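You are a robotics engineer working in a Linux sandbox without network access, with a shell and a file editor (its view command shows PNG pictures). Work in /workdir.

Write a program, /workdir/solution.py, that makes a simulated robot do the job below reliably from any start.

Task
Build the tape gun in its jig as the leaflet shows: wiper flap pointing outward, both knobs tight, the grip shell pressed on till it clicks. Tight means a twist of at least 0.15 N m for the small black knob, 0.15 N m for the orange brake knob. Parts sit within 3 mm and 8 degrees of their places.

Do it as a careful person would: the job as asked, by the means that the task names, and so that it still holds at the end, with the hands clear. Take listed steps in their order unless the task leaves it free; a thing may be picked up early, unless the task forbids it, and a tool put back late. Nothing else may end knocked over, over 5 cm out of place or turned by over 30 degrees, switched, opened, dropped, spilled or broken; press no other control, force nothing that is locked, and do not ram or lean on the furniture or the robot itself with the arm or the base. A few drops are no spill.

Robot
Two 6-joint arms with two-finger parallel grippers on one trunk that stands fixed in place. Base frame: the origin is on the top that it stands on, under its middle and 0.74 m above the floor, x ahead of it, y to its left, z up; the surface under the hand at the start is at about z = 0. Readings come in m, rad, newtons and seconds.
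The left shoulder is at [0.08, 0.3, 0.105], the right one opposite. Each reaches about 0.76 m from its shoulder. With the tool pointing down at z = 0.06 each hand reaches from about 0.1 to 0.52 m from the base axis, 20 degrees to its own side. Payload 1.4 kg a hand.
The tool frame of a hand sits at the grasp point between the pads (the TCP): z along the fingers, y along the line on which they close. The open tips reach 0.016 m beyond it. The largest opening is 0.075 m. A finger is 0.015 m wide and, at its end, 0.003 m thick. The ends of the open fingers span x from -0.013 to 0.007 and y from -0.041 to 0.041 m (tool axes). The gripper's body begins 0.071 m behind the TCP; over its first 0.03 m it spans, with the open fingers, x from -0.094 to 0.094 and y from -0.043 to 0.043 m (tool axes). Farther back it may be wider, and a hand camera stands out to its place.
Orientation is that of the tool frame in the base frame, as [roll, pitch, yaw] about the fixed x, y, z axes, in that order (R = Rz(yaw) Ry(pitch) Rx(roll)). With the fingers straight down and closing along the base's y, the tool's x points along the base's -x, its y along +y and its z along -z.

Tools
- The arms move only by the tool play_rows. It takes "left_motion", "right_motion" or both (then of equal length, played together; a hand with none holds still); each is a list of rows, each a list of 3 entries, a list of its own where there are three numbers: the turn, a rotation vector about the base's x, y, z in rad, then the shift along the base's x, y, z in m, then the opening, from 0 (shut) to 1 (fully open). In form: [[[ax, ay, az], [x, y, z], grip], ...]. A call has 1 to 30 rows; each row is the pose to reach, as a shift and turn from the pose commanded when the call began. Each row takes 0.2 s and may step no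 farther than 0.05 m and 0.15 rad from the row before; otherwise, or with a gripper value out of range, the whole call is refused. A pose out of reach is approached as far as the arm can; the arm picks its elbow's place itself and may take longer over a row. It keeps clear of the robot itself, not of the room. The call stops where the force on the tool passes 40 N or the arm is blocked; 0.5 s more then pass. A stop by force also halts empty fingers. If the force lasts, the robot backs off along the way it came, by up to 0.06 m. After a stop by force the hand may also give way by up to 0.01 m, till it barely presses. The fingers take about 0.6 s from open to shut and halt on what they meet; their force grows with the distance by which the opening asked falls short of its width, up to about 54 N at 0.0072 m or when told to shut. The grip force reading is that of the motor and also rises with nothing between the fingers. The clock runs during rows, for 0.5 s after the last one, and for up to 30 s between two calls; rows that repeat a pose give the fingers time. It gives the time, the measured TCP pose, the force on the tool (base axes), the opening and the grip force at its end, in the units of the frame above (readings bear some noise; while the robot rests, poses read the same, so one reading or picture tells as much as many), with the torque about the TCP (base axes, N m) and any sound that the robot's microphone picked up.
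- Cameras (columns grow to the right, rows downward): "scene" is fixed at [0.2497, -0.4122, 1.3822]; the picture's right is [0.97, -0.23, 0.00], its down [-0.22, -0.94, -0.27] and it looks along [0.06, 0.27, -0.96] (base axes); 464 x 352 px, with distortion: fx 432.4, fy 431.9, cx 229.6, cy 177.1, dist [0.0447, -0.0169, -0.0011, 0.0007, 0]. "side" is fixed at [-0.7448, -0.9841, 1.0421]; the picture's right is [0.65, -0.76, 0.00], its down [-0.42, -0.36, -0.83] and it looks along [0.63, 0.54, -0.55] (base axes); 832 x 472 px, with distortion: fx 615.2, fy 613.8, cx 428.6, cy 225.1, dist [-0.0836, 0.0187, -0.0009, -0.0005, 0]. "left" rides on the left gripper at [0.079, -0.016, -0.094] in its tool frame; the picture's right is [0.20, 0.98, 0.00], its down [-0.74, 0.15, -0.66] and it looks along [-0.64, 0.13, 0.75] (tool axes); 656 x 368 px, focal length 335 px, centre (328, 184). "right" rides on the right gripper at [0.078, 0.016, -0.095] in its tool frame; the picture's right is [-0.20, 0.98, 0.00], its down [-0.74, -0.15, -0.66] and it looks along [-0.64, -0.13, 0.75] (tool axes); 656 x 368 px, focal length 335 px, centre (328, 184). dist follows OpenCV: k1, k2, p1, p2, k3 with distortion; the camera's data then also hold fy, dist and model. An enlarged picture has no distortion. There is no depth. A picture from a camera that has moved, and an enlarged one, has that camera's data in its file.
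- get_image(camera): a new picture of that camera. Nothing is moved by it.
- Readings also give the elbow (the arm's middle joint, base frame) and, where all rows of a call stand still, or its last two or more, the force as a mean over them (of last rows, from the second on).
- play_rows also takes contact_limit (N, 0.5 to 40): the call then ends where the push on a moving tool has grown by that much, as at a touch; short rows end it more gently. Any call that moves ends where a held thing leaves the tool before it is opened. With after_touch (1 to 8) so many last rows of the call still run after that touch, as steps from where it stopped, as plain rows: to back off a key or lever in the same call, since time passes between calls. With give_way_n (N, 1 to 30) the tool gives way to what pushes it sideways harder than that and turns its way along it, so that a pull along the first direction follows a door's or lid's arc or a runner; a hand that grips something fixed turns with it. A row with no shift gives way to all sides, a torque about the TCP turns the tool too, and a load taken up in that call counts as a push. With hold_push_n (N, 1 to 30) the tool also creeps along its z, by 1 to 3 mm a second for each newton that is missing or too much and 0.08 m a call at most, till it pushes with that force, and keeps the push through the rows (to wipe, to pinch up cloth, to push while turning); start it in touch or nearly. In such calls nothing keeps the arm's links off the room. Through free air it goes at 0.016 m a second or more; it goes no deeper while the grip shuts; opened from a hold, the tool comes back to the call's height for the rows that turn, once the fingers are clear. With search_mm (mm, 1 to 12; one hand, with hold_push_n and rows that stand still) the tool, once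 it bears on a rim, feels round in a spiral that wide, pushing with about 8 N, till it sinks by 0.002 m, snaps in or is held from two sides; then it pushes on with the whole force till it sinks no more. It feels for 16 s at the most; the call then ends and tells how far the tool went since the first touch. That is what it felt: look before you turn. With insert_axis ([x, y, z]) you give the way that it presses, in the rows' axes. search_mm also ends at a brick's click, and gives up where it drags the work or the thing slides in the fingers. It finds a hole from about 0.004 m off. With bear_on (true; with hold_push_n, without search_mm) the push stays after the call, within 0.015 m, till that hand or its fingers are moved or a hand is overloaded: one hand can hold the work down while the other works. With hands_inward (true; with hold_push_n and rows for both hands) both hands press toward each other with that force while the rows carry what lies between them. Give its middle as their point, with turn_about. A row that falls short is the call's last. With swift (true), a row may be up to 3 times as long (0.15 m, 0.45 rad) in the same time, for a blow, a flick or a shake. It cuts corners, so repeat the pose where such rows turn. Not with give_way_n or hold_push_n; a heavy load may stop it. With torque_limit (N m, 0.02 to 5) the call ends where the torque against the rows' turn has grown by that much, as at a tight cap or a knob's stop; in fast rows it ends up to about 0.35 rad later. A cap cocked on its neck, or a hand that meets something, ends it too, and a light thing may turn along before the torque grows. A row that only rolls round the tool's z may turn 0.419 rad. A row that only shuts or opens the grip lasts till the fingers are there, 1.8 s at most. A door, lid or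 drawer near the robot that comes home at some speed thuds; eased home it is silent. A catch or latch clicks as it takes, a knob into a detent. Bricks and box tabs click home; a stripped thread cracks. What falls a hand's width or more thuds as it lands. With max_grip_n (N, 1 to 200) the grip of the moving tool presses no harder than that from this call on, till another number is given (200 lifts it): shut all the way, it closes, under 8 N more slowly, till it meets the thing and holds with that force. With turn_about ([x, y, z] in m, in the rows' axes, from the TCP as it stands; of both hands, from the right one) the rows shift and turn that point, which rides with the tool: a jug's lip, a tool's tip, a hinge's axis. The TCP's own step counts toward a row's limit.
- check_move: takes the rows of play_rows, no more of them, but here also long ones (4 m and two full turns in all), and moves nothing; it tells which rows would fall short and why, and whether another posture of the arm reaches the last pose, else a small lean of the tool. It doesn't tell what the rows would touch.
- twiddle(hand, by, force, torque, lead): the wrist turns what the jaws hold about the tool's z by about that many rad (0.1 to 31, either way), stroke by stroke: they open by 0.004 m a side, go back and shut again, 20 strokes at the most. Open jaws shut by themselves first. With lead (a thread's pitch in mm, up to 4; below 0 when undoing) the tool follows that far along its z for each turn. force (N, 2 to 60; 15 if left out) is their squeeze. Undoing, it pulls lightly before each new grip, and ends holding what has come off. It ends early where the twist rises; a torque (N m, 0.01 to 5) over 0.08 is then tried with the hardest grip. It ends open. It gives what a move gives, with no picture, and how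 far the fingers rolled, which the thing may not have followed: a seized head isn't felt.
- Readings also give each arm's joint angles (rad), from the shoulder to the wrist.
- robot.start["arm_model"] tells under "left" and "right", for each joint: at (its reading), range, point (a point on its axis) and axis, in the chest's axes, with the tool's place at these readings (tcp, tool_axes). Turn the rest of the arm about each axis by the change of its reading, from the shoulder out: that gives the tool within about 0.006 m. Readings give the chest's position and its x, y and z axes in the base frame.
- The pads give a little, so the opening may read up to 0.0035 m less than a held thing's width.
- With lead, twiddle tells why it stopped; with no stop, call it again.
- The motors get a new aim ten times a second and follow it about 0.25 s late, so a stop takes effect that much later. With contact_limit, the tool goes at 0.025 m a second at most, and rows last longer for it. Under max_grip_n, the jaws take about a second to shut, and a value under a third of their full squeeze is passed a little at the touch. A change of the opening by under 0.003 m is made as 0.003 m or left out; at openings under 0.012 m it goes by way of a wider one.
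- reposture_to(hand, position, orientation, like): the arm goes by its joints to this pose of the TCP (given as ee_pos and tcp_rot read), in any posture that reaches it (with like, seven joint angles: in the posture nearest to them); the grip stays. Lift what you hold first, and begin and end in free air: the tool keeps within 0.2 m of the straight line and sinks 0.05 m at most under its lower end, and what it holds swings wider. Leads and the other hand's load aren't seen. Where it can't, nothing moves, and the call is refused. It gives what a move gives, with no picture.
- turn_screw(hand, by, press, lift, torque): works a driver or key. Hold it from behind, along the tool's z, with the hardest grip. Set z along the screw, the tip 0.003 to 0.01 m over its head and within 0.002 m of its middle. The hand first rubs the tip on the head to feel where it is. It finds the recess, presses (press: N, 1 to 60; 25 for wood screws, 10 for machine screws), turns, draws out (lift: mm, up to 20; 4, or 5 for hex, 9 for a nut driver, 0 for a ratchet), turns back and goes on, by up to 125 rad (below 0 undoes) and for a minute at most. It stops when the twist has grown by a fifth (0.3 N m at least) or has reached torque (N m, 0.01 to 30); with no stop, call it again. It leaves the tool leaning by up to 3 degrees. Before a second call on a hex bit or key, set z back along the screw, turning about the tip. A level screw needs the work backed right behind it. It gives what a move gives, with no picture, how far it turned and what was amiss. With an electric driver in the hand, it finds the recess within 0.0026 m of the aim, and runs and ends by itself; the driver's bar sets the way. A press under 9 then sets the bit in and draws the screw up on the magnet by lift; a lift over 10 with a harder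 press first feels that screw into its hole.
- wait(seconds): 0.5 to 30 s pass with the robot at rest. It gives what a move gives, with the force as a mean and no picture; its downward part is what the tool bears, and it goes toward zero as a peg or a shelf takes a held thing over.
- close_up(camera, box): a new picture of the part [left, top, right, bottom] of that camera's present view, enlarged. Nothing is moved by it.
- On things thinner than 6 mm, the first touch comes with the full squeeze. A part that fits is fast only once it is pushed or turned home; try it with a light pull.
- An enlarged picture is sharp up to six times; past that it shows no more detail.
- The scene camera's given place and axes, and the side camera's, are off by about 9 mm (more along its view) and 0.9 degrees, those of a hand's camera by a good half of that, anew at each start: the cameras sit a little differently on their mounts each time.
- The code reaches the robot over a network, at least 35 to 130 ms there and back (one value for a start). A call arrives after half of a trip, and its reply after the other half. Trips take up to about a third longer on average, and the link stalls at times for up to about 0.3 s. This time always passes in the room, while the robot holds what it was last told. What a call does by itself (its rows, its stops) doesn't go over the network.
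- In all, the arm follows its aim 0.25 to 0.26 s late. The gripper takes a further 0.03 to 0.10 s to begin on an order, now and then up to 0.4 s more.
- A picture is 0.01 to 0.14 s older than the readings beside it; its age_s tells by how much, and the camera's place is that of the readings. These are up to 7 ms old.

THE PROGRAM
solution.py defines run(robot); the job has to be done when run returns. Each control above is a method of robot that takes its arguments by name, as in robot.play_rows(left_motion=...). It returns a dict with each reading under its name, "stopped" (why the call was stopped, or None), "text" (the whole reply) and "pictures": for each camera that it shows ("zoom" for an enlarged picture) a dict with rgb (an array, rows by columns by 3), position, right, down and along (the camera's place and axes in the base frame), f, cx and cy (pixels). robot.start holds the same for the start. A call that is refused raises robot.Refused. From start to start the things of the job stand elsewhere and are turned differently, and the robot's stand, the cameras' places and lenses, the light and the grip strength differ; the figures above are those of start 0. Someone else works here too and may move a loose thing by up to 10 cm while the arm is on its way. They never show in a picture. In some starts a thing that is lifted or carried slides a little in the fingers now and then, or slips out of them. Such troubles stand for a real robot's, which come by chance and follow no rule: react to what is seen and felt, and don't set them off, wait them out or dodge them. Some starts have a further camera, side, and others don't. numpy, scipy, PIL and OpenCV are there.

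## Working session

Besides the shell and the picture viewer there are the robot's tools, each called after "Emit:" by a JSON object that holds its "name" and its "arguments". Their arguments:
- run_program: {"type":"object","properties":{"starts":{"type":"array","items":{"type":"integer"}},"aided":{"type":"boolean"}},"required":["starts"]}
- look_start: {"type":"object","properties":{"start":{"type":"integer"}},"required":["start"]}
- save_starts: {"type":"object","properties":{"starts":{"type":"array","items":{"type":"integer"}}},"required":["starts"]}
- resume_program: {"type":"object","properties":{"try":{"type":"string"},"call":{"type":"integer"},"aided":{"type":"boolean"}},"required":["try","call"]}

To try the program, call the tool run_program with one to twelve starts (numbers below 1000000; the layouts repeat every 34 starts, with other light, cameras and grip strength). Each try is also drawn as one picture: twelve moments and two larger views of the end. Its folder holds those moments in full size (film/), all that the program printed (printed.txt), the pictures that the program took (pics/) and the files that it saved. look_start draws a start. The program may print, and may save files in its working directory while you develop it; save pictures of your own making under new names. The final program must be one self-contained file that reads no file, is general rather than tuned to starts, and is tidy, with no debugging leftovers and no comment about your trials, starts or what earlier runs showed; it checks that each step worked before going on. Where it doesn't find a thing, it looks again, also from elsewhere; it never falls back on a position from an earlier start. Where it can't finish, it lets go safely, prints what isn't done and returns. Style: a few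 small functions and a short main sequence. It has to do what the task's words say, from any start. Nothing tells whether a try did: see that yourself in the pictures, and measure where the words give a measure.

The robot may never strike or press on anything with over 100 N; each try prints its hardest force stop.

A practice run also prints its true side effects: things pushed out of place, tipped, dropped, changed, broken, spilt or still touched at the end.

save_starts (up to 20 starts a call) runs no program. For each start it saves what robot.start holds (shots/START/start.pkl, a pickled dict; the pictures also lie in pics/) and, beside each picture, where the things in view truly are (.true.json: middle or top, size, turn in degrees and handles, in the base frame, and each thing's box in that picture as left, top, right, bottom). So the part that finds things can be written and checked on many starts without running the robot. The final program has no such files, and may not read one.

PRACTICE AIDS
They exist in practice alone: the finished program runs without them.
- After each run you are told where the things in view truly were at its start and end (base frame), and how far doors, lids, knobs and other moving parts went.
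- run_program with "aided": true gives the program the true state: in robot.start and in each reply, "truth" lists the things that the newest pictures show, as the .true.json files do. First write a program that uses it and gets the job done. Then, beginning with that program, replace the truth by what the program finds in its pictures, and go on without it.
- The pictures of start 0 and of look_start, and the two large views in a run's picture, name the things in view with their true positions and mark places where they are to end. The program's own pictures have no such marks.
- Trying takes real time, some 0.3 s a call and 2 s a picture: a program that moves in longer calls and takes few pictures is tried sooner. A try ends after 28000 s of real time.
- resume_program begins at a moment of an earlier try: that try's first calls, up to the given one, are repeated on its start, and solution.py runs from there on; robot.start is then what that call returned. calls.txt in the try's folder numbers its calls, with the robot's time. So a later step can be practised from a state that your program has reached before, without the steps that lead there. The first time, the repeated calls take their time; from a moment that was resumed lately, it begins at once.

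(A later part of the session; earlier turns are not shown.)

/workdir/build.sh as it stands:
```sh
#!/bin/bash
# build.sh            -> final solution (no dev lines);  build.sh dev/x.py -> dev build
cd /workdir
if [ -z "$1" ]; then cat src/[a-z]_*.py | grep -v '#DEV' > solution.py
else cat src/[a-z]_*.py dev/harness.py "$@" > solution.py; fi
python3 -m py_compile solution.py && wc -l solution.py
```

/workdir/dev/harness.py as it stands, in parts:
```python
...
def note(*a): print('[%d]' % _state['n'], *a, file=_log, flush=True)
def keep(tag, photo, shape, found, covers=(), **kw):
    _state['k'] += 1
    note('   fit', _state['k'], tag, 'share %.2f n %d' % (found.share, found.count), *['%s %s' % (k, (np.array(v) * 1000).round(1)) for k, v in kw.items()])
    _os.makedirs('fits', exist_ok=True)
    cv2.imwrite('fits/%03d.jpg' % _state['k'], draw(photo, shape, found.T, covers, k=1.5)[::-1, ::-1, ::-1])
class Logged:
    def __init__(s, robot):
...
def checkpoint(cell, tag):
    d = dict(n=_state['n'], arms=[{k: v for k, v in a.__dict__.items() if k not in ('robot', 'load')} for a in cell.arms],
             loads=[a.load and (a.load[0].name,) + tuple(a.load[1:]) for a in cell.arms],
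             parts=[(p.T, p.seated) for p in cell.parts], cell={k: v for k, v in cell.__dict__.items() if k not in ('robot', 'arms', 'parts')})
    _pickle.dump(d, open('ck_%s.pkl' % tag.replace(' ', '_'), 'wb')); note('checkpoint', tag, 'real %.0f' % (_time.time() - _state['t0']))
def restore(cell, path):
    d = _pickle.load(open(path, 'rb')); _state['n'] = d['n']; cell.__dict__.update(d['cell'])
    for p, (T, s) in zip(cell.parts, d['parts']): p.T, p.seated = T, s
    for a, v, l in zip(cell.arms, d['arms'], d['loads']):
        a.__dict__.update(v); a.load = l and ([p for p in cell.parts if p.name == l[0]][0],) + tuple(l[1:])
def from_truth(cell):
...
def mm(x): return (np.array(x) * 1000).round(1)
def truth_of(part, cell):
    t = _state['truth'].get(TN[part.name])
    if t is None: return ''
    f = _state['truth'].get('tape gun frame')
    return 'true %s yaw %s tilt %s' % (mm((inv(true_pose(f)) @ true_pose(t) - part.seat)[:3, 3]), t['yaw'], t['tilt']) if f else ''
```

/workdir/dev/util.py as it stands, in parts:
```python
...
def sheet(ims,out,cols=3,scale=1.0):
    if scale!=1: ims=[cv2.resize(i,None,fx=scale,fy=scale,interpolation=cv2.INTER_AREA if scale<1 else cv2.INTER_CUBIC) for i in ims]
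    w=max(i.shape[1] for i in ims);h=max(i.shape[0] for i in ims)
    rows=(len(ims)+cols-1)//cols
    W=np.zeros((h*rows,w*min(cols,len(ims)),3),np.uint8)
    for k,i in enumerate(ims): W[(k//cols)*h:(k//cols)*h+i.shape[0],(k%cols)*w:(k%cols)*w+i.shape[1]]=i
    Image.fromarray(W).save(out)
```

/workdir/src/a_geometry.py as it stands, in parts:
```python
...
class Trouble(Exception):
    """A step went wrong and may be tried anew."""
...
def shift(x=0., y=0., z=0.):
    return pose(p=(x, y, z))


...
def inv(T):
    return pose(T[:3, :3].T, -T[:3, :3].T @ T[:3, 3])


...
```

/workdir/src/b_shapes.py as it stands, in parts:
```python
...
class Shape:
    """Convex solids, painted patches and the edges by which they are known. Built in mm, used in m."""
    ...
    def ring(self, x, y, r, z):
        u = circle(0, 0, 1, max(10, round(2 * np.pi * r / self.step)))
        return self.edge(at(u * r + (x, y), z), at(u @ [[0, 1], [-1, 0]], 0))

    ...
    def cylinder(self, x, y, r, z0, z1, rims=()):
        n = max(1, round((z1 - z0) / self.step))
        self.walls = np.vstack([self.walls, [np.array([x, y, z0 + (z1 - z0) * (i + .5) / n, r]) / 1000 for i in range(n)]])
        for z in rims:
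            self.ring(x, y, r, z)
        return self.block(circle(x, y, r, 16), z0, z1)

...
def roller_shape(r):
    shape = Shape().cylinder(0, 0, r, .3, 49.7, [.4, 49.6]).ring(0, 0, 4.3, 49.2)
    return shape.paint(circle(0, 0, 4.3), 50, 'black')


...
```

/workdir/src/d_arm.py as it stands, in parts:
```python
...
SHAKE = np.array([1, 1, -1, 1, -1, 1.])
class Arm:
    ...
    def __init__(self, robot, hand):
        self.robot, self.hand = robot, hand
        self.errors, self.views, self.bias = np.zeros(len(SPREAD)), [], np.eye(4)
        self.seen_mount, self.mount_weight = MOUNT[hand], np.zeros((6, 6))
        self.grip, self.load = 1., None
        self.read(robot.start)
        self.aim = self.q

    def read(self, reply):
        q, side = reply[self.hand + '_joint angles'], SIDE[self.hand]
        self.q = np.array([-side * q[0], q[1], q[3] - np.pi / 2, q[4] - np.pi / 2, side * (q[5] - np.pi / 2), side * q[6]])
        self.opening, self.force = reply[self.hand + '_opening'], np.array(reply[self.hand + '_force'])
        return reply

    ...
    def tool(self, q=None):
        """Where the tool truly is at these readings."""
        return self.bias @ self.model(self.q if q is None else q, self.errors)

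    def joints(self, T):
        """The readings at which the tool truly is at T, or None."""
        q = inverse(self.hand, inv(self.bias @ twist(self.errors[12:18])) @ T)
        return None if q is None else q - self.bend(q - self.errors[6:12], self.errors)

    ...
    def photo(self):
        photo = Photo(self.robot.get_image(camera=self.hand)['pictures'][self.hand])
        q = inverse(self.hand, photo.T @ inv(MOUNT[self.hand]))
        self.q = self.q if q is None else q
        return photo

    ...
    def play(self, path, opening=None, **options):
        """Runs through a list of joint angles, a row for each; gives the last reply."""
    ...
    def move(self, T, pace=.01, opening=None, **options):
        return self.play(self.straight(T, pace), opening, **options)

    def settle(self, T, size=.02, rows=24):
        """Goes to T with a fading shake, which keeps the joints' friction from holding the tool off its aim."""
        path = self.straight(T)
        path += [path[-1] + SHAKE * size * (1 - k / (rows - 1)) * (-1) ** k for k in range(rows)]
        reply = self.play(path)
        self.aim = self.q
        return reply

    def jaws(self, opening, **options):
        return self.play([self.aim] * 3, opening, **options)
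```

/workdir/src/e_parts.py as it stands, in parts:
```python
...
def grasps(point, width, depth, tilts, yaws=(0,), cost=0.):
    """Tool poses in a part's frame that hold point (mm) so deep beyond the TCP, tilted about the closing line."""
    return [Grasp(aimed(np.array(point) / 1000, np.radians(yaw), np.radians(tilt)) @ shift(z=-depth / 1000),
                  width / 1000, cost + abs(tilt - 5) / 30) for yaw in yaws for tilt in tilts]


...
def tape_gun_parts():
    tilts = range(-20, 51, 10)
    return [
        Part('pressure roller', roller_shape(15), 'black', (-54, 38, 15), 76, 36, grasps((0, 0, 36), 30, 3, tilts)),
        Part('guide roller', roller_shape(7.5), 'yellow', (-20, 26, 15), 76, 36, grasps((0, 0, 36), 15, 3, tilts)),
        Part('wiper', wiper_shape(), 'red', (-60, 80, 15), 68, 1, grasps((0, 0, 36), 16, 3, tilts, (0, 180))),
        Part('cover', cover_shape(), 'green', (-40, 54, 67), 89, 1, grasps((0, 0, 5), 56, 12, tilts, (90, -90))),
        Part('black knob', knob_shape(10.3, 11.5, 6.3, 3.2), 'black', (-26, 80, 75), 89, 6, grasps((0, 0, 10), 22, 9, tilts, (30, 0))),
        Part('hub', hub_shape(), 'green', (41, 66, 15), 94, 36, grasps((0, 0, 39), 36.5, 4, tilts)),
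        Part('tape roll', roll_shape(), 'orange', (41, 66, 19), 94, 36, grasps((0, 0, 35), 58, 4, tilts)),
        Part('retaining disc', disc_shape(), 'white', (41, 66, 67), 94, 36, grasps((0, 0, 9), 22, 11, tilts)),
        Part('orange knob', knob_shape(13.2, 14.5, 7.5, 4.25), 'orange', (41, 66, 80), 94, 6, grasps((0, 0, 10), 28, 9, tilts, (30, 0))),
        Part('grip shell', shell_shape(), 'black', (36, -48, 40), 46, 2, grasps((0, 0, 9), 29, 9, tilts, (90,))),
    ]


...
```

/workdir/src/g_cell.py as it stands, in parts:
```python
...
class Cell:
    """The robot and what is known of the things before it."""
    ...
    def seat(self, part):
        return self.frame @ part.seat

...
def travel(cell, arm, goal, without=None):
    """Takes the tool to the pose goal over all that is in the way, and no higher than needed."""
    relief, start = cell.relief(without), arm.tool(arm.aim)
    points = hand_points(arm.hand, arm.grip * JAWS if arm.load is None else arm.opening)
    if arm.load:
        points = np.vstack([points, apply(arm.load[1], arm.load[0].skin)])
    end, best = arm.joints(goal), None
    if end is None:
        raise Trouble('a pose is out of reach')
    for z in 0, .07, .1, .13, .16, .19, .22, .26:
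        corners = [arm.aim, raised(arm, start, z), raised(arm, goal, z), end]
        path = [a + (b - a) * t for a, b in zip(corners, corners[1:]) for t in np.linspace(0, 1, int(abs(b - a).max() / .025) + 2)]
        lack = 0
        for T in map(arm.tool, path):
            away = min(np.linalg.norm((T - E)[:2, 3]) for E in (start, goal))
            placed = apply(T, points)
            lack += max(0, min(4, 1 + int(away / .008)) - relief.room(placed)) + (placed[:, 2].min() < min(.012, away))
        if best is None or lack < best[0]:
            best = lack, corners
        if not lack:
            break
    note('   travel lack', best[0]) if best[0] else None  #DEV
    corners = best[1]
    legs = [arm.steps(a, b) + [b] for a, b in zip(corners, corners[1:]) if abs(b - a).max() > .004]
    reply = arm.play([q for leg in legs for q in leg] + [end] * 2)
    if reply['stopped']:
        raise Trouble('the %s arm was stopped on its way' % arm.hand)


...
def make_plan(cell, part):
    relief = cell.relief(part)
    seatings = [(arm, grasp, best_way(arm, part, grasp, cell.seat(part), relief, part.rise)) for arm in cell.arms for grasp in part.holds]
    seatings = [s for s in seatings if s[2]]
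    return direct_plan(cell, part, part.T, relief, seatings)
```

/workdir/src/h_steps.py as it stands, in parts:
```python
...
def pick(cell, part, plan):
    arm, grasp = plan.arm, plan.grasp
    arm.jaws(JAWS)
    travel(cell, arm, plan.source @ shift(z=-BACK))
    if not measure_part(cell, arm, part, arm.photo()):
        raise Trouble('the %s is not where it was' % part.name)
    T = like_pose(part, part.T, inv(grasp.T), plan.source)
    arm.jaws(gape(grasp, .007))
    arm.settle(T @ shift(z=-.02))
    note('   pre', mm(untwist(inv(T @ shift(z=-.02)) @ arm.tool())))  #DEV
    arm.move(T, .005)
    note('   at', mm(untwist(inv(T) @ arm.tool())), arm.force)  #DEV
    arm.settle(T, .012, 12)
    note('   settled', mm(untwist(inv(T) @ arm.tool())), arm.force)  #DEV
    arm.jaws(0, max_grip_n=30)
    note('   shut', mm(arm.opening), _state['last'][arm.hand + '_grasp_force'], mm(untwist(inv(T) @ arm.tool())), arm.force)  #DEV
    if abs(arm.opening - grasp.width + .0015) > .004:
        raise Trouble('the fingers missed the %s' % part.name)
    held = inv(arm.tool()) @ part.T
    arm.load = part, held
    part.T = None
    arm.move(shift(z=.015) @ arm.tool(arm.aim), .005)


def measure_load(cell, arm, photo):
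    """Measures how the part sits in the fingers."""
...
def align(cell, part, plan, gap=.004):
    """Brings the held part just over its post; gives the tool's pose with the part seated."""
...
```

```bash
cd /workdir; cut -c1-220 runs/011_start10/log.txt | awk '!/^(left|right|chest)/'; python3 - <<'E'
import sys;sys.path.insert(0,'dev')
from util import *
fs=sorted(glob.glob('runs/011_start10/fits/*.jpg'))
print(len(fs))
sheet([np.array(Image.open(f)) for f in fs[:3]+fs[-4:-1]],'view/a.png',3,.66)
E
```

```text
[49] pressure roller left 0.3472440833263657
[53]    fit 1 pressure roller share 0.94 n 482 d [0.5 1.8 0.4]
[55]    pre [ 0.4 -0.6  0.2  0.5  2.  -2.6]
[56]    at [-0.2  0.1 -3.3  0.4 -2.9 -2.7] [-2.6  0.1  1.2]
[57]    settled [-0.   0.2 -0.1  0.4 -1.9  0.3] [ 0.1  0.3 -0.2]
[58]    shut 28.6 27.0 [-0.   0.  -0.1 -3.3 -2.2  2.3] [0.1 0.1 1.5]
[63]    fit 2 held share 0.89 n 298 d [-0.2  0.2 -0.8 -3.3 -5.4  0.6]
[63]    fit 3 jig share 0.79 n 703 d [ 0.   0.4 -0.3]
[63]    off [0.1 3. ] tool [ 0.2  2.5 -5.5 -4.9  8.   1.7] true [-1.  3. 71.] yaw 160.0 tilt 1
[65]    fit 4 jig share 0.80 n 691 d [-0.4 -0.4  0.2]
[65]    off [-1.3 -0.1] tool [ 1.  -0.8  1.  -1.5  5.5  3.1] true [-2.  0. 64.] yaw 160.0 tilt 1
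[67]    fit 5 jig share 0.80 n 695 d [-0.3 -0.  -0.2]
[67]    off [-0.4  1. ] tool [ 0.8  0.5 -0.3 -3.5  0.3 -1.1] true [-1.  1. 66.] yaw 160.0 tilt 0
[69]    fit 6 jig share 0.78 n 695 d [0.1 0.1 0.2]
[69]    off [ 0.1 -0.1] tool [-0.  -0.   0.5  1.  -0.4  0.3] true [-1.  0. 65.] yaw 160.0 tilt 0
[69] checkpoint hover pressure roller real 93
[70]   z 59.0 [-0.8  0.2 60.2] [ 0.9 -0.8 -0.4] None None
[71]   z 54.0 [-0.1  1.  55.9] [ 2.6 -3.5  1.8] None None
[72]   z 49.0 [-0.2 -0.5 51.4] [ 0.5 -1.4  1.4] None None
[73]   z 44.0 [ 0.5 -0.1 46.9] [0.  0.1 0. ] None None
[74]   z 30.0 [-0.1 -0.4 33.1] [ 0.5 -0.4  0.7] None None
[75]   z 15.0 [-0.6  0.  18.1] [-0.2 -0.1  0.2] None None
[76]   z 3.0 [-0.1  0.2  6.4] [ 1.  -2.   0.7] None None
[77]   z -3.0 [ 0.1 -0.   0.5] [-0.1  0.2 -0.9] None None
[78]   z -8.0 [-0.2  0.4 -0.5] [ 0.3 -0.6  4.3] None None
[79]   z -13.0 [-0.2  0.5 -1. ] [ 0.7 -1.3  7.9] None None
[79] time_s: 168.3
[83] true [-1.  0.  0.] yaw 160.0 tilt 0
[83] checkpoint pressure roller real 109
[83] guide roller left 0.3245339685692685
[87]    fit 7 guide roller share 0.85 n 344 d [-1.8 -2.5 -1. ]
[89]    pre [ 1.1 -0.2 -0.9  1.  -0.8 -0.4]
[90]    at [-2.4  0.5 -1.8 -1.1 -4.8 -2.3] [-0.1  0.   0.3]
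[91]    settled [ 0.3 -0.7  1.  -2.1  3.2  0.4] [-0.1  0.3  0.3]
[92]    shut 13.4 27.1 [ 0.7 -1.3  0.6 -0.   4.1 -4.6] [-0.2 -0.6  0. ]
[96]    fit 8 held share 0.78 n 156 d [-1.1 -0.9 -0.1  2.2 47.8 -0.4]
[96]    fit 9 jig share 0.79 n 610 d [-0.4 -0.4 -0. ]
[96]    off [-2.5 -2.5] tool [-3.3 -3.2 -8.1  8.2 46.8  2.5] true [-4. -1. 76.] yaw 76.0 tilt 0
[98]    fit 10 jig share 0.78 n 580 d [ 0.7  0.3 -0. ]
[98]    off [1.6 0. ] tool [-1.3  1.  -0.5 -0.  -0.1  1.3] true [-1.  2. 68.] yaw 76.0 tilt 3
[100]    fit 11 jig share 0.79 n 582 d [ 0.1 -0.1 -0. ]
[100]    off [-0.7 -0.7] tool [ 0.1 -1.  -0.2  0.3 -1.8 -2.9] true [-4.  1. 67.] yaw 76.0 tilt 3
[102]    fit 12 jig share 0.78 n 578 d [-0.3 -0.2 -0.2]
[102]    off [-0.   0.7] tool [0.6 0.5 1.2 0.  4.8 2.5] true [-3.  2. 65.] yaw 76.0 tilt 3
[104]    fit 13 jig share 0.78 n 581 d [0.1 0.1 0.1]
[104]    off [-0.6 -0.4] tool [ 0.2 -0.6 -0.4  1.2 -2.3 -2.5] true [-3.  1. 67.] yaw 76.0 tilt 3
[105] checkpoint hover guide roller real 168
[106]   z 59.0 [-0.2 -1.1 59.5] [ 3.2 -2.5  0.8] None None
[107]   z 54.0 [ 0.1 -1.3 54.2] [ 2.3 -3.1  1.4] None None
[108]   z 49.0 [ 0.6 -0.7 48.7] [-0.1 -1.2  0.5] None None
[109]   z 44.0 [ 1.1 -1.2 44.5] [ 0.1 -0.5  0.4] None None
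[110]   z 30.0 [ 1.2 -1.1 32.2] [ 0.5 -1.7  0.6] None None
[111]   z 15.0 [ 2.2 -1.3 25.7] [-1.1  0.6  2.1] None None
[112]   z 3.0 [ 3.  -2.1 13.2] [ 0.9 -0.1  4. ] None None
[113]   z -3.0 [ 2.2 -2.1  4.4] [ 1.1 -0.4  1. ] None None
[114]   z -8.0 [ 2.9 -1.5 -2. ] [ 0.2 -0.9  6.5] None None
[115]   z -13.0 [ 2.6 -2.5 -1.9] [ 0.  -1.4  6.2] None None
[115] time_s: 239.3
[119] true [0. 0. 0.] yaw 75.0 tilt 0
[119] checkpoint guide roller real 187
[119] wiper left 1.8083927806266438
[123]    fit 14 wiper share 0.86 n 1012 d [-1.5 -0.6 -1.9]
[125]    pre [ 0.  -0.2  1.   9.2 -6.4  1.7]
[126]    at [ 1.4  1.5 -5.3 -6.9 -1.1 -0.3] [-0.1  1.   0.5]
[127]    settled [ 1.8  1.4 -1.3 -6.3  0.8 -4.3] [-0.2 -0.4 -0.4]
[128]    shut 15.7 27.2 [ 0.8  1.1 -0.8 -4.5  0.2 -3.3] [ 0.4 -0.7 -0.5]
[133]    fit 15 held share 0.83 n 752 d [  0.7   1.2   2.3   0.3 -71.6  -8.7]
[133]    fit 16 jig share 0.76 n 584 d [1.1 0.6 0.1]
[133]    off [0.9 3.2] tool [  2.7   3.4  -6.2   4.1 -73.9  -1.5] true [-2.  3. 63.] yaw 0.0 tilt 4
[135]    fit 17 jig share 0.77 n 529 d [-0.4 -0.7  0.3]
[135]    off [-2.1 -1.4] tool [ 2.  -1.4  0.3 -0.8  1.4  2. ] true [-3. -2. 58.] yaw 0.0 tilt 0
[137]    fit 18 jig share 0.76 n 530 d [ 0.1  0.1 -0.2]
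[137]    off [-0.9  0.5] tool [ 0.9  0.5  0.  -1.9  1.5  2.9] true [-2.  0. 58.] yaw 0.0 tilt 0
[139]    fit 19 jig share 0.76 n 529 d [-0.3 -0.   0.1]
[139]    off [-0.3 -0.3] tool [ 0.3 -0.3  0.4  1.4  0.7 -2.1] true [-2. -1. 58.] yaw 0.0 tilt 0
[141]    fit 20 jig share 0.76 n 530 d [-0.1 -0.4 -0. ]
[141]    off [ 0.1 -0.2] tool [ 0.  -0.2 -1.   0.6 -0.5 -2.1] true [-1. -1. 59.] yaw 0.0 tilt 0
[141] checkpoint hover wiper real 240
[142]   z 51.0 [-0.1  1.2 51. ] [-1.2  0.4 -1.7] None None
[143]   z 46.0 [-1.1  0.6 50.9] [ 1.8 -1.1  5.3] None None
[144]   z 41.0 [-0.3  0.8 50.6] [ 0.3 -0.5  6.2] None None
[145]   z 36.0 [-0.7  0.9 50.2] [ 2.6 -0.7 10.6] None None
[146]   z 30.0 [-1.3  0.2 50.1] [ 3.  -1.  13.6] None None
[147]   z 15.0 [-1.2  0.  49.3] [ 1.4  0.8 18.2] None None
[148]   z 3.0 [-3.1  0.7 47.9] [ 2.1  1.2 27.4] None None
[149]   z -3.0 [-3.6  0.7 47.1] [ 2.6  1.6 27.6] None None
[150]   z -8.0 [-5.5  0.7 43.6] [ 2.4  2.9 28.5] None None
[151]   z -13.0 [-12.6  -0.4  39.2] [-0.3  3.5 26.5] None None
[151] time_s: 310.6
[155] true [-85.3 -79.2  -7. ] yaw 177.0 tilt 90
[155] checkpoint wiper real 262
20
```

View /workdir/view/a.png

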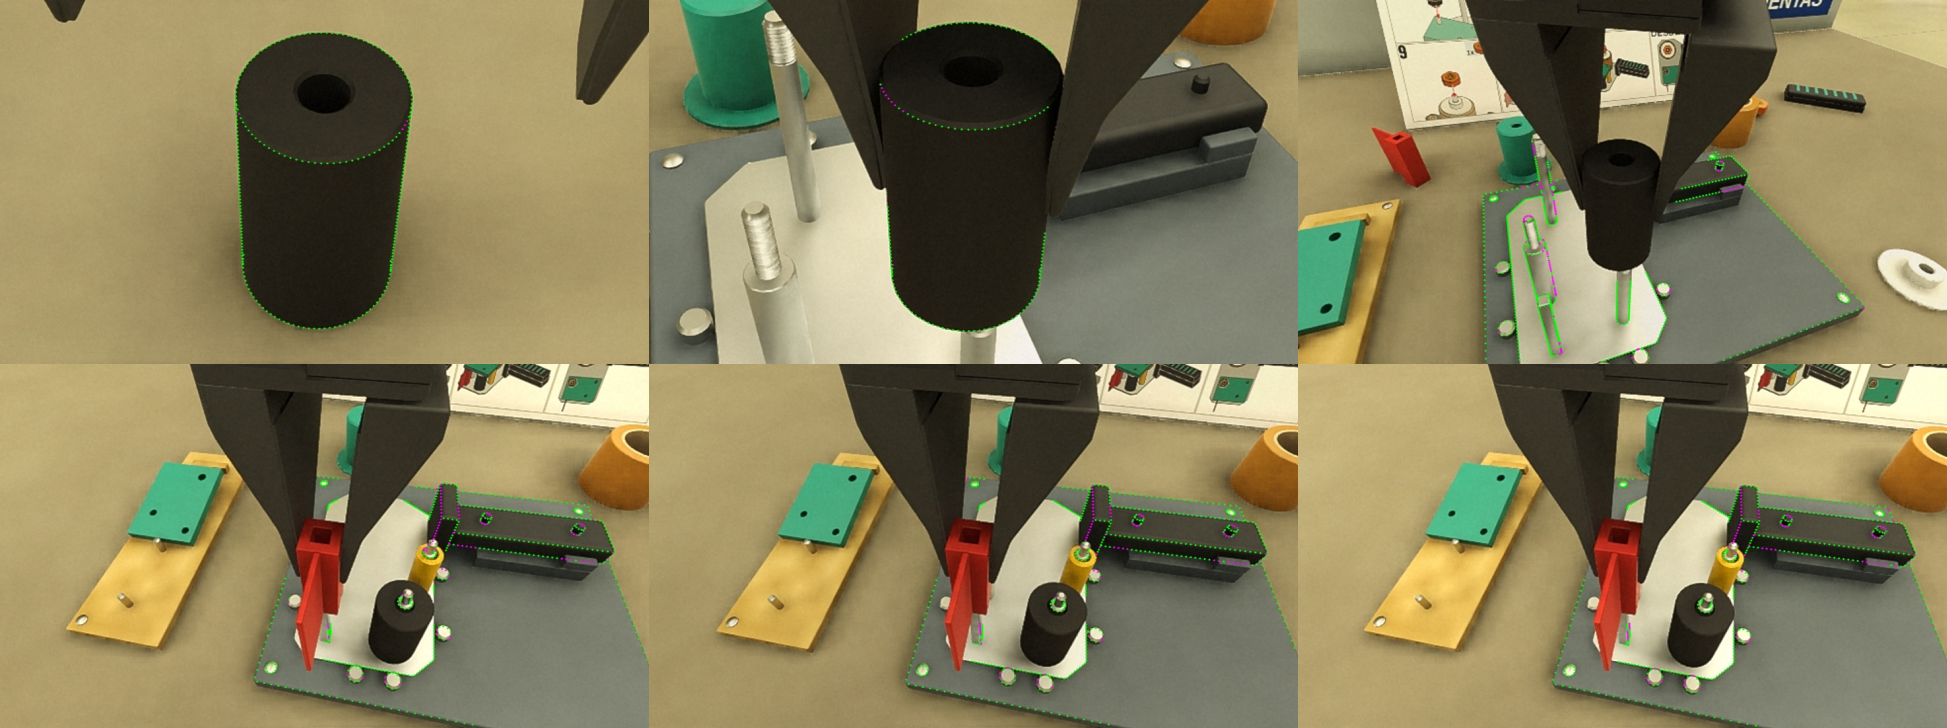

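```bash
cd /workdir; python3 - <<'E'
import sys;sys.path.insert(0,'dev')
from util import *
sheet([np.array(Image.open(f'runs/011_start10/fits/{k:03d}.jpg'))[:,200:780] for k in (7,8,15)],'view/a.png',3,1)
E
cat > dev/x2.py <<'E'
def run(robot):
    robot=Logged(robot);cell=Cell(robot);restore(cell,'/workdir/runs/011_start10/ck_hover_wiper.pkl')
    arm=cell.arms[0];part=arm.load[0];S=cell.seat(part)@inv(arm.load[1])
    def show(tag,r): note(tag,mm((arm.tool()@arm.load[1]-cell.seat(part))[:3,3]),arm.force,truth_of(part,cell),[l for l in r['text'].split('\n') if not l.startswith(('left','right','chest'))])
    for dx,dy in (0,0),(2,0),(-2,0),(0,2),(0,-2),(-2,-2),(3,3):
        O=shift(dx/1000,dy/1000)
        show('hover',arm.settle(O@shift(z=part.rise+.003)@S))
        r=arm.play([arm.aim]*2,hold_push_n=6,search_mm=5,insert_axis=[0,0,-1]);arm.aim=arm.q
        ph=arm.photo();show('search',r)
        arm.move(shift(z=part.rise+.012)@S,.005);ph=arm.photo();measure_load(cell,arm,ph);S=cell.seat(part)@inv(arm.load[1])
E
./build.sh dev/x2.py
```

```text
987 solution.py
```

View /workdir/view/a.png

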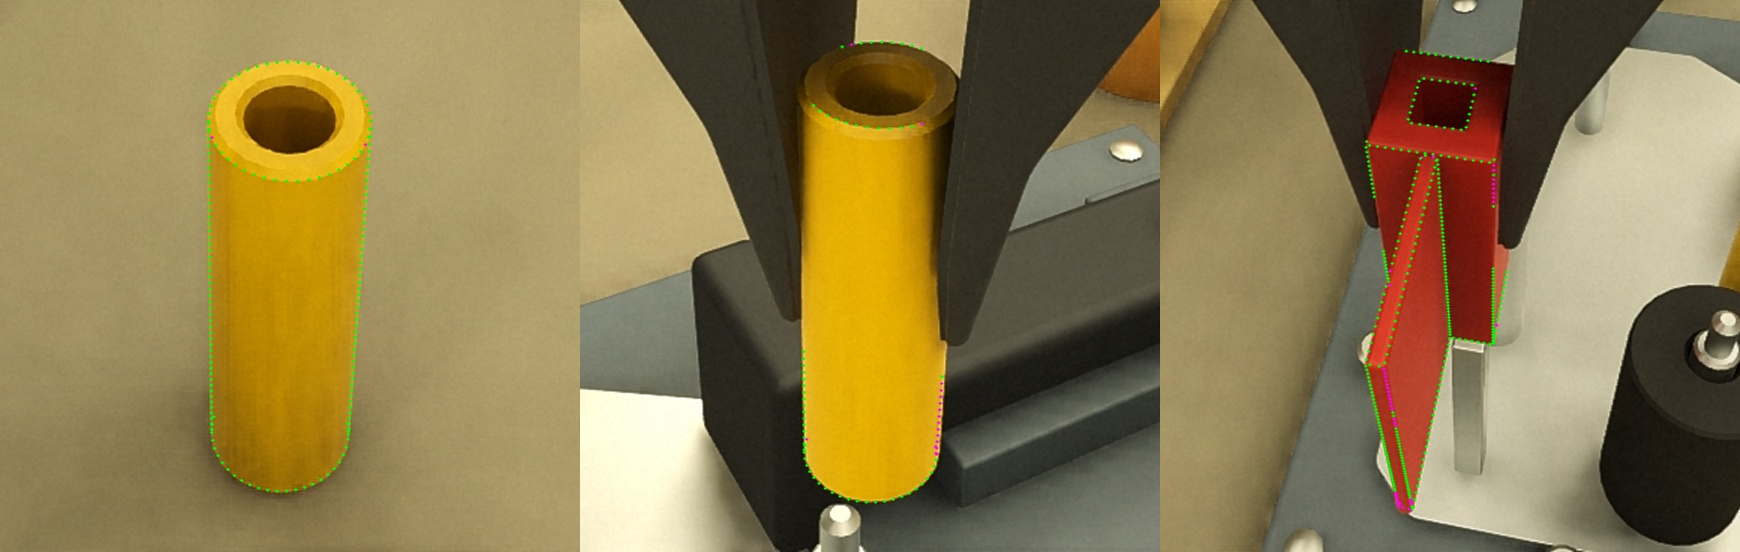

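Emit:
{"name": "resume_program", "arguments": {"try": "011_start10", "call": 141, "aided": true}}

```text
start 10: the program ran to its end; ended at 475 s after 42 calls; force stops 0; side effects: gun wiper is still touched; picture: runs/012_start10/film.png
truly, at the start (base frame, m): pressure roller middle [0.463, 0.324, 0.025], turned -163.0 degrees; guide roller middle [0.126, 0.015, 0.025], turned 43.0 degrees; tape wiper middle [0.453, 0.156, 0.025], turned -135.0 degrees; roller cover middle [0.329, 0.194, 0.019], turned -91.0 degrees; tape hub middle [0.432, 0.045, 0.026], turned 23.0 degrees; small tape roll middle [0.429, -0.188, 0.024], turned -99.0 degrees; retaining disc middle [0.21, -0.217, 0.007], turned 167.0 degrees; small black knob middle [0.128, 0.061, 0.008], turned 51.0 degrees; orange brake knob middle [0.467, -0.258, 0.008], turned -146.0 degrees; grip shell middle [0.467, -0.371, 0.008], turned 141.0 degrees; tape gun frame middle [0.294, -0.034, 0.053], turned 0.0 degrees; tape gun leaflet middle [0.629, -0.045, 0.133], turned -93.0 degrees
truly, at the end (base frame, m): pressure roller middle [0.239, 0.004, 0.04], turned 161.0 degrees; guide roller middle [0.274, -0.009, 0.04], turned 75.0 degrees; tape wiper middle [0.224, 0.047, 0.1], turned 0.0 degrees; roller cover middle [0.329, 0.194, 0.019], turned -91.0 degrees; tape hub middle [0.432, 0.045, 0.026], turned 23.0 degrees; small tape roll middle [0.429, -0.188, 0.024], turned -99.0 degrees; retaining disc middle [0.21, -0.217, 0.007], turned 167.0 degrees; small black knob middle [0.128, 0.061, 0.008], turned 51.0 degrees; orange brake knob middle [0.467, -0.258, 0.008], turned -146.0 degrees; grip shell middle [0.467, -0.371, 0.008], turned 141.0 degrees; tape gun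 frame middle [0.294, -0.034, 0.053], turned 0.0 degrees; tape gun leaflet middle [0.629, -0.045, 0.133], turned -93.0 degrees
```

```bash
cd /workdir; cut -c1-420 runs/012_start10/log.txt
```

```text
[142] hover [ 0.3  1.1 54.1] [0.4 0.8 0.1] true [-1.  1. 59.] yaw 0.0 tilt 4 ['time_s: 305.8']
[144] search [ 1.7  1.1 47.4] [-1.4  0.   6.9] true [ 0.  2. 54.] yaw 0.0 tilt 7 ['time_s: 323.5', 'the left tool went since the first touch: [0.0013, 0.0009, 0.0]']
[147]    fit 1 held share 0.82 n 680 d [-1.  -0.1 -2.9  1.6 66.9 -2.5]
[148] hover [16.9  6.9 38.9] [-0.2  1.   0.5] true [15.  6. 39.] yaw 0.0 tilt 4 ['time_s: 331.0']
[150] search [16.3  4.3 12.3] [-1.7  0.8  6.6] true [12.   3.8 13. ] yaw -1.0 tilt 4 ['time_s: 350.3', 'the left tool went since the first touch: [-0.0011, -0.0009, -0.0026]']
[153]    fit 2 held share 0.82 n 682 d [ 0.2 -0.1 -0.2 -0.1  6.7  1.1]
[154] hover [10.3  4.  41.5] [ 2.7 -0.2  0.3] true [10.  3. 41.] yaw 0.0 tilt 3 ['time_s: 359.0']
[156] search [12.2  3.6 12.8] [3.3 0.4 7. ] true [11.  4. 13.] yaw 0.0 tilt 4 ['time_s: 379.6', 'the left tool went since the first touch: [0.0, -0.0001, -0.0003]']
[159]    fit 3 held share 0.81 n 684 d [ 0.1 -0.  -0.1 -0.4  3.5 -0.3]
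[160] hover [ 8.4  3.3 42.4] [4.6 0.7 0.9] true [ 9.   4.2 42. ] yaw 1.0 tilt 2 ['time_s: 388.3']
[162] search [ 9.7  4.1 15.5] [0.9 2.8 6. ] true [12.   3.8 16. ] yaw -1.0 tilt 4 ['time_s: 410.1', 'the left tool went since the first touch: [0.0013, -0.0005, 0.002]']
[165]    fit 4 held share 0.82 n 678 d [  0.    0.    0.2   2.9 -38.3   0.6]
[166] hover [ 9.7  1.1 43.5] [3.7 2.8 1. ] true [ 9.  4. 43.] yaw 0.0 tilt 2 ['time_s: 418.7']
[167]    stopped: stopped in row 2 (left hand): it sank and bears again, or is held from two sides; the commanded pose is now the measured one
[168] search [12.8  5.1 15. ] [ 1.1  0.1 -0.5] true [12.  5. 15.] yaw 0.0 tilt 3 ['time_s: 425.5', 'the left tool went since the first touch: [0.0018, 0.0021, -0.0143]', 'stopped in row 2 (left hand): it sank and bears again, or is held from two sides; the commanded pose is now the measured one']
[171]    fit 5 held share 0.83 n 676 d [-0.1  0.   0.1 -1.6 -6.9  1.1]
[172] hover [-4.6 -4.9 54. ] [ 0.  -0.4 -0.6] true [-5. -4. 55.] yaw 0.0 tilt 0 ['time_s: 434.2']
[174] search [-1.7 -4.3 50.7] [-2.8  0.   6.1] true [-4. -3. 53.] yaw 0.0 tilt 3 ['time_s: 451.8', 'the left tool went since the first touch: [0.0022, 0.0018, 0.0003]']
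[177]    fit 6 held share 0.85 n 678 d [-0.1 -0.   0.  -2.3  1.5  0.6]
[178] hover [13.   4.  50.7] [ 1.2 -1.   8.1] true [10.  4. 52.] yaw 0.0 tilt 1 ['time_s: 458.9']
[179]    stopped: stopped in row 2 (left hand): it sank and bears again, or is held from two sides; the commanded pose is now the measured one
[180] search [19.1  5.5 24.6] [ 0.3 -1.   0.2] true [18.  5. 26.] yaw 0.0 tilt 2 ['time_s: 472.6', 'the left tool went since the first touch: [0.009, 0.0001, -0.0267]', 'stopped in row 2 (left hand): it sank and bears again, or is held from two sides; the commanded pose is now the measured one']
[183]    fit 7 held share 0.83 n 678 d [ 0.  -0.  -0.   0.1  0.7  0.4]
```

```bash
cd /workdir; df -h . | tail -1; python3 - <<'E'
import re
def sub(f,a,b):
    s=open(f).read();assert a in s,(f,a);open(f,'w').write(s.replace(a,b))
sub('src/b_shapes.py',"""    shape = Shape().cylinder(0, 0, r, .3, 49.7, [.4, 49.6]).ring(0, 0, 4.3, 49.2)
""","""    shape = Shape().cylinder(0, 0, r, .7, 49.3, [.7, 49.3]).ring(0, 0, r - .7, 50).ring(0, 0, 5, 50).ring(0, 0, 4.3, 49.3)
""")
sub('src/d_arm.py',"""        reply = self.play(path)
        self.aim = self.q
        return reply
""","""        reply = self.play(path)
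        self.rests += 1
        self.aim = self.aim + (self.q - self.aim) / min(self.rests, 4)
        return reply
""")
sub('src/d_arm.py',"        self.aim = self.q\n\n    def read","        self.aim, self.rests = self.q, 0\n\n    def read")
sub('src/d_arm.py',"""                self.aim = self.q
                break""","""                self.aim, self.rests = self.q, 0
                break""")
sub('src/g_cell.py',"    if reply['stopped']:\n        raise Trouble('the %s arm was","    arm.rests = 0\n    if reply['stopped']:\n        raise Trouble('the %s arm was")
sub('src/e_parts.py',"grasps((0, 0, 36), 16, 3, tilts, (0, 180))","grasps((0, 0, 26), 16, 3, tilts, (0, 180))")
sub('src/h_steps.py',"arm.jaws(0, max_grip_n=30)","arm.jaws(0)")
sub('dev/harness.py',"a.__dict__.update(v);","a.rests = 0; a.__dict__.update(v);")
sub('dev/harness.py',"    _os.makedirs('fits', exist_ok=True)\n","""    _os.makedirs('fits', exist_ok=True)
    _pickle.dump(dict(tag=tag, png=cv2.imencode('.png', photo.rgb)[1], f=photo.f, centre=photo.centre, zoom=photo.zoom, T=found.T, share=found.share, covers=[(c.solids, T, g) for c, T, g in covers], kw=kw), open('fits/%03d.pkl' % _state['k'], 'wb'))
""")
E
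cat > dev/x2.py <<'E'
def wiggle(arm,S,z0,z1,radius,peck,n=30):
    path=[]
    for k in range(n):
        t=k/(n-1);a=k*1.75;r=radius*min(1,.4+t)*min(1,(n-1-k)/4)
        q=arm.joints(shift(r*np.cos(a),r*np.sin(a),z0+(z1-z0)*min(1,2.5*t))@S)
        path.append(q+SHAKE*peck*(-1)**k*min(1,(n-1-k)/6))
    return arm.play(path)
def run(robot):
    robot=Logged(robot);cell=Cell(robot);restore(cell,'/workdir/runs/011_start10/ck_guide_roller.pkl')
    part=cell.parts[2];plan=make_plan(cell,part);arm=plan.arm
    pick(cell,part,plan);S=align(cell,part,plan,.003);checkpoint(cell,'hover')
    def show(tag): note(tag,mm((arm.tool()@arm.load[1]-cell.seat(part))[:3,3]),arm.force,truth_of(part,cell))
    for radius,peck in (0,.018),(.004,.012):
      for dx,dy in (0,0),(1.5,0),(-1.5,0),(0,1.5),(0,-1.5):
        O=shift(dx/1000,dy/1000)
        wiggle(arm,O@S,part.rise+.003,part.rise-.008,radius,peck)
        ph=arm.photo();measure_load(cell,arm,ph);show('r %s peck %s d %s %s'%(radius,peck,dx,dy))
        S=cell.seat(part)@inv(arm.load[1])
        arm.move(shift(z=part.rise+.01)@S,.005);arm.settle(shift(z=part.rise+.004)@S)
E
./build.sh dev/x2.py
```

```text
/dev/vda        252G  1.8G   80G   3% /
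999 solution.py
```

Emit:
{"name": "resume_program", "arguments": {"try": "011_start10", "call": 119, "aided": true}}

```text
start 10: the program ran to its end; ended at 445 s after 73 calls; force stops 0; side effects: gun wiper is still touched; picture: runs/013_start10/film.png
truly, at the start (base frame, m): pressure roller middle [0.463, 0.324, 0.025], turned -163.0 degrees; guide roller middle [0.126, 0.015, 0.025], turned 43.0 degrees; tape wiper middle [0.453, 0.156, 0.025], turned -135.0 degrees; roller cover middle [0.329, 0.194, 0.019], turned -91.0 degrees; tape hub middle [0.432, 0.045, 0.026], turned 23.0 degrees; small tape roll middle [0.429, -0.188, 0.024], turned -99.0 degrees; retaining disc middle [0.21, -0.217, 0.007], turned 167.0 degrees; small black knob middle [0.128, 0.061, 0.008], turned 51.0 degrees; orange brake knob middle [0.467, -0.258, 0.008], turned -146.0 degrees; grip shell middle [0.467, -0.371, 0.008], turned 141.0 degrees; tape gun frame middle [0.294, -0.034, 0.053], turned 0.0 degrees; tape gun leaflet middle [0.629, -0.045, 0.133], turned -93.0 degrees
truly, at the end (base frame, m): pressure roller middle [0.239, 0.004, 0.04], turned 160.0 degrees; guide roller middle [0.274, -0.009, 0.04], turned 74.0 degrees; tape wiper middle [0.218, 0.046, 0.097], turned 0.0 degrees; roller cover middle [0.329, 0.194, 0.019], turned -91.0 degrees; tape hub middle [0.432, 0.045, 0.026], turned 23.0 degrees; small tape roll middle [0.429, -0.188, 0.024], turned -99.0 degrees; retaining disc middle [0.21, -0.217, 0.007], turned 167.0 degrees; small black knob middle [0.128, 0.061, 0.008], turned 51.0 degrees; orange brake knob middle [0.467, -0.258, 0.008], turned -146.0 degrees; grip shell middle [0.467, -0.371, 0.008], turned 141.0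 degrees; tape gun frame middle [0.294, -0.034, 0.053], turned 0.0 degrees; tape gun leaflet middle [0.629, -0.045, 0.133], turned -93.0 degrees
```

```bash
cd /workdir; cut -c1-220 runs/013_start10/log.txt
```

```text
[123]    fit 1 wiper share 0.85 n 1004 d [-1.3 -0.3 -1.8]
[125]    pre [ 0.8 -0.8 -0.5 11.3 -6.9 -1.8]
[126]    at [-0.5  2.1 -3.  -8.6 -0.3  1.1] [-1.7  1.  -0.1]
[127]    settled [-0.4  1.7 -0.6 -4.9  4.8  3.1] [ 0.4 -1.1 -0.6]
[128]    shut 15.7 27.3 [-0.4  1.7 -0.6 -4.9  4.8  2.1] [0.1 0.2 0.7]
[133]    fit 2 held share 0.80 n 778 d [-0.2  1.7 -1.6  1.8 -1.8 -7.2]
[133]    fit 3 jig share 0.76 n 544 d [0.6 0.8 0.4]
[133]    off [0.2 2.1] tool [  0.    2.3 -11.6   2.5  -6.6  -2.7] true [-1.  2. 68.] yaw 0.0 tilt 1
[135]    fit 4 jig share 0.75 n 495 d [-0.4 -1.  -0.1]
[135]    off [-0.6 -1.3] tool [ 0.6 -1.4  0.5 -6.1  1.4 -1.9] true [-2. -2. 56.] yaw 0.0 tilt 1
[137]    fit 5 jig share 0.75 n 498 d [0.8 0.4 0.1]
[137]    off [-0.3  0.7] tool [ 0.4  0.8 -0.2  2.2 -0.7  4.6] true [-1.  0. 56.] yaw 0.0 tilt 0
[139]    fit 6 jig share 0.77 n 501 d [-1.1 -0.4 -0.1]
[139]    off [-1.6 -0.2] tool [ 1.6 -0.2  0.2 -0.1  1.5 -2.3] true [-3. -1. 56.] yaw 0.0 tilt 0
[141]    fit 7 jig share 0.76 n 507 d [0.6 0.6 0. ]
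[141]    off [-0.3 -0.3] tool [ 0.3 -0.3 -0.2 -0.2  0.4  0.4] true [-2. -1. 57.] yaw 0.0 tilt 0
[142] checkpoint hover real 187
[145]    fit 8 held share 0.79 n 778 d [-0.1 -0.1 -0.1 -0.4 -1.1  0.6]
[145] r 0 peck 0.018 d 0 0 [-0.8 -1.  51.2] [ 0.  -0.5  3.9] true [-3. -1. 52.] yaw 0.0 tilt 1
[150]    fit 9 held share 0.79 n 778 d [ 0.  -0.  -0.  -0.3  0.2  0.5]
[150] r 0 peck 0.018 d 1.5 0 [ 0.9  0.6 45.2] [ 2.3 -2.5  0.4] true [-1.  0. 45.] yaw 0.0 tilt 0
[155]    fit 10 held share 0.81 n 778 d [-0.   0.   0.  -0.1 -0.4  0.5]
[155] r 0 peck 0.018 d -1.5 0 [-2.  -0.6 51.3] [0.1 0.2 3.8] true [-3. -1. 52.] yaw 0.0 tilt 0
[160]    fit 11 held share 0.80 n 778 d [ 0.  -0.  -0.  -0.1  0.3  0.4]
[160] r 0 peck 0.018 d 0 1.5 [-0.2  0.4 45.6] [1.  0.  0.5] true [-1.  1. 46.] yaw 0.0 tilt 1
[165]    fit 12 held share 0.78 n 778 d [-0.  -0.   0.   0.2  0.2  0.4]
[165] r 0 peck 0.018 d 0 -1.5 [-0.4 -3.  51.4] [0.7 0.7 2.2] true [-2. -3. 52.] yaw 0.0 tilt 1
[170]    fit 13 held share 0.80 n 764 d [  0.1   0.    0.3  -0.7 -51.7   0.5]
[170] r 0.004 peck 0.012 d 0 0 [ 1.7  1.1 44.3] [-0.1  0.4 -0.6] true [-1.  0. 44.] yaw 0.0 tilt 3
[175]    fit 14 held share 0.80 n 766 d [ 0.  -0.  -0.  -0.4 -0.6  0.6]
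[175] r 0.004 peck 0.012 d 1.5 0 [ 0.3  0.2 45.9] [-0.1  0.3 -0.5] true [-1. -1. 46.] yaw 0.0 tilt 0
[180]    fit 15 held share 0.81 n 766 d [ 0.  -0.  -0.1 -0.2 -0.3 -0.1]
[180] r 0.004 peck 0.012 d -1.5 0 [-2.  -0.3 51.4] [ 0.9 -0.7  4.2] true [-3.  0. 52.] yaw 0.0 tilt 1
[185]    fit 16 held share 0.80 n 774 d [ 0.1 -0.  -0.  -0.1  1.5 -0.2]
[185] r 0.004 peck 0.012 d 0 1.5 [-0.7  0.5 44.1] [ 1.4 -0.9  0.1] true [-1.  1. 44.] yaw 0.0 tilt 0
[190]    fit 17 held share 0.79 n 768 d [-0.   0.   0.   0.2 -2.   0.7]
[190] r 0.004 peck 0.012 d 0 -1.5 [ 0.4  0.1 44. ] [-1.5  0.1 -1.2] true [-1. -1. 44.] yaw 0.0 tilt 1
```

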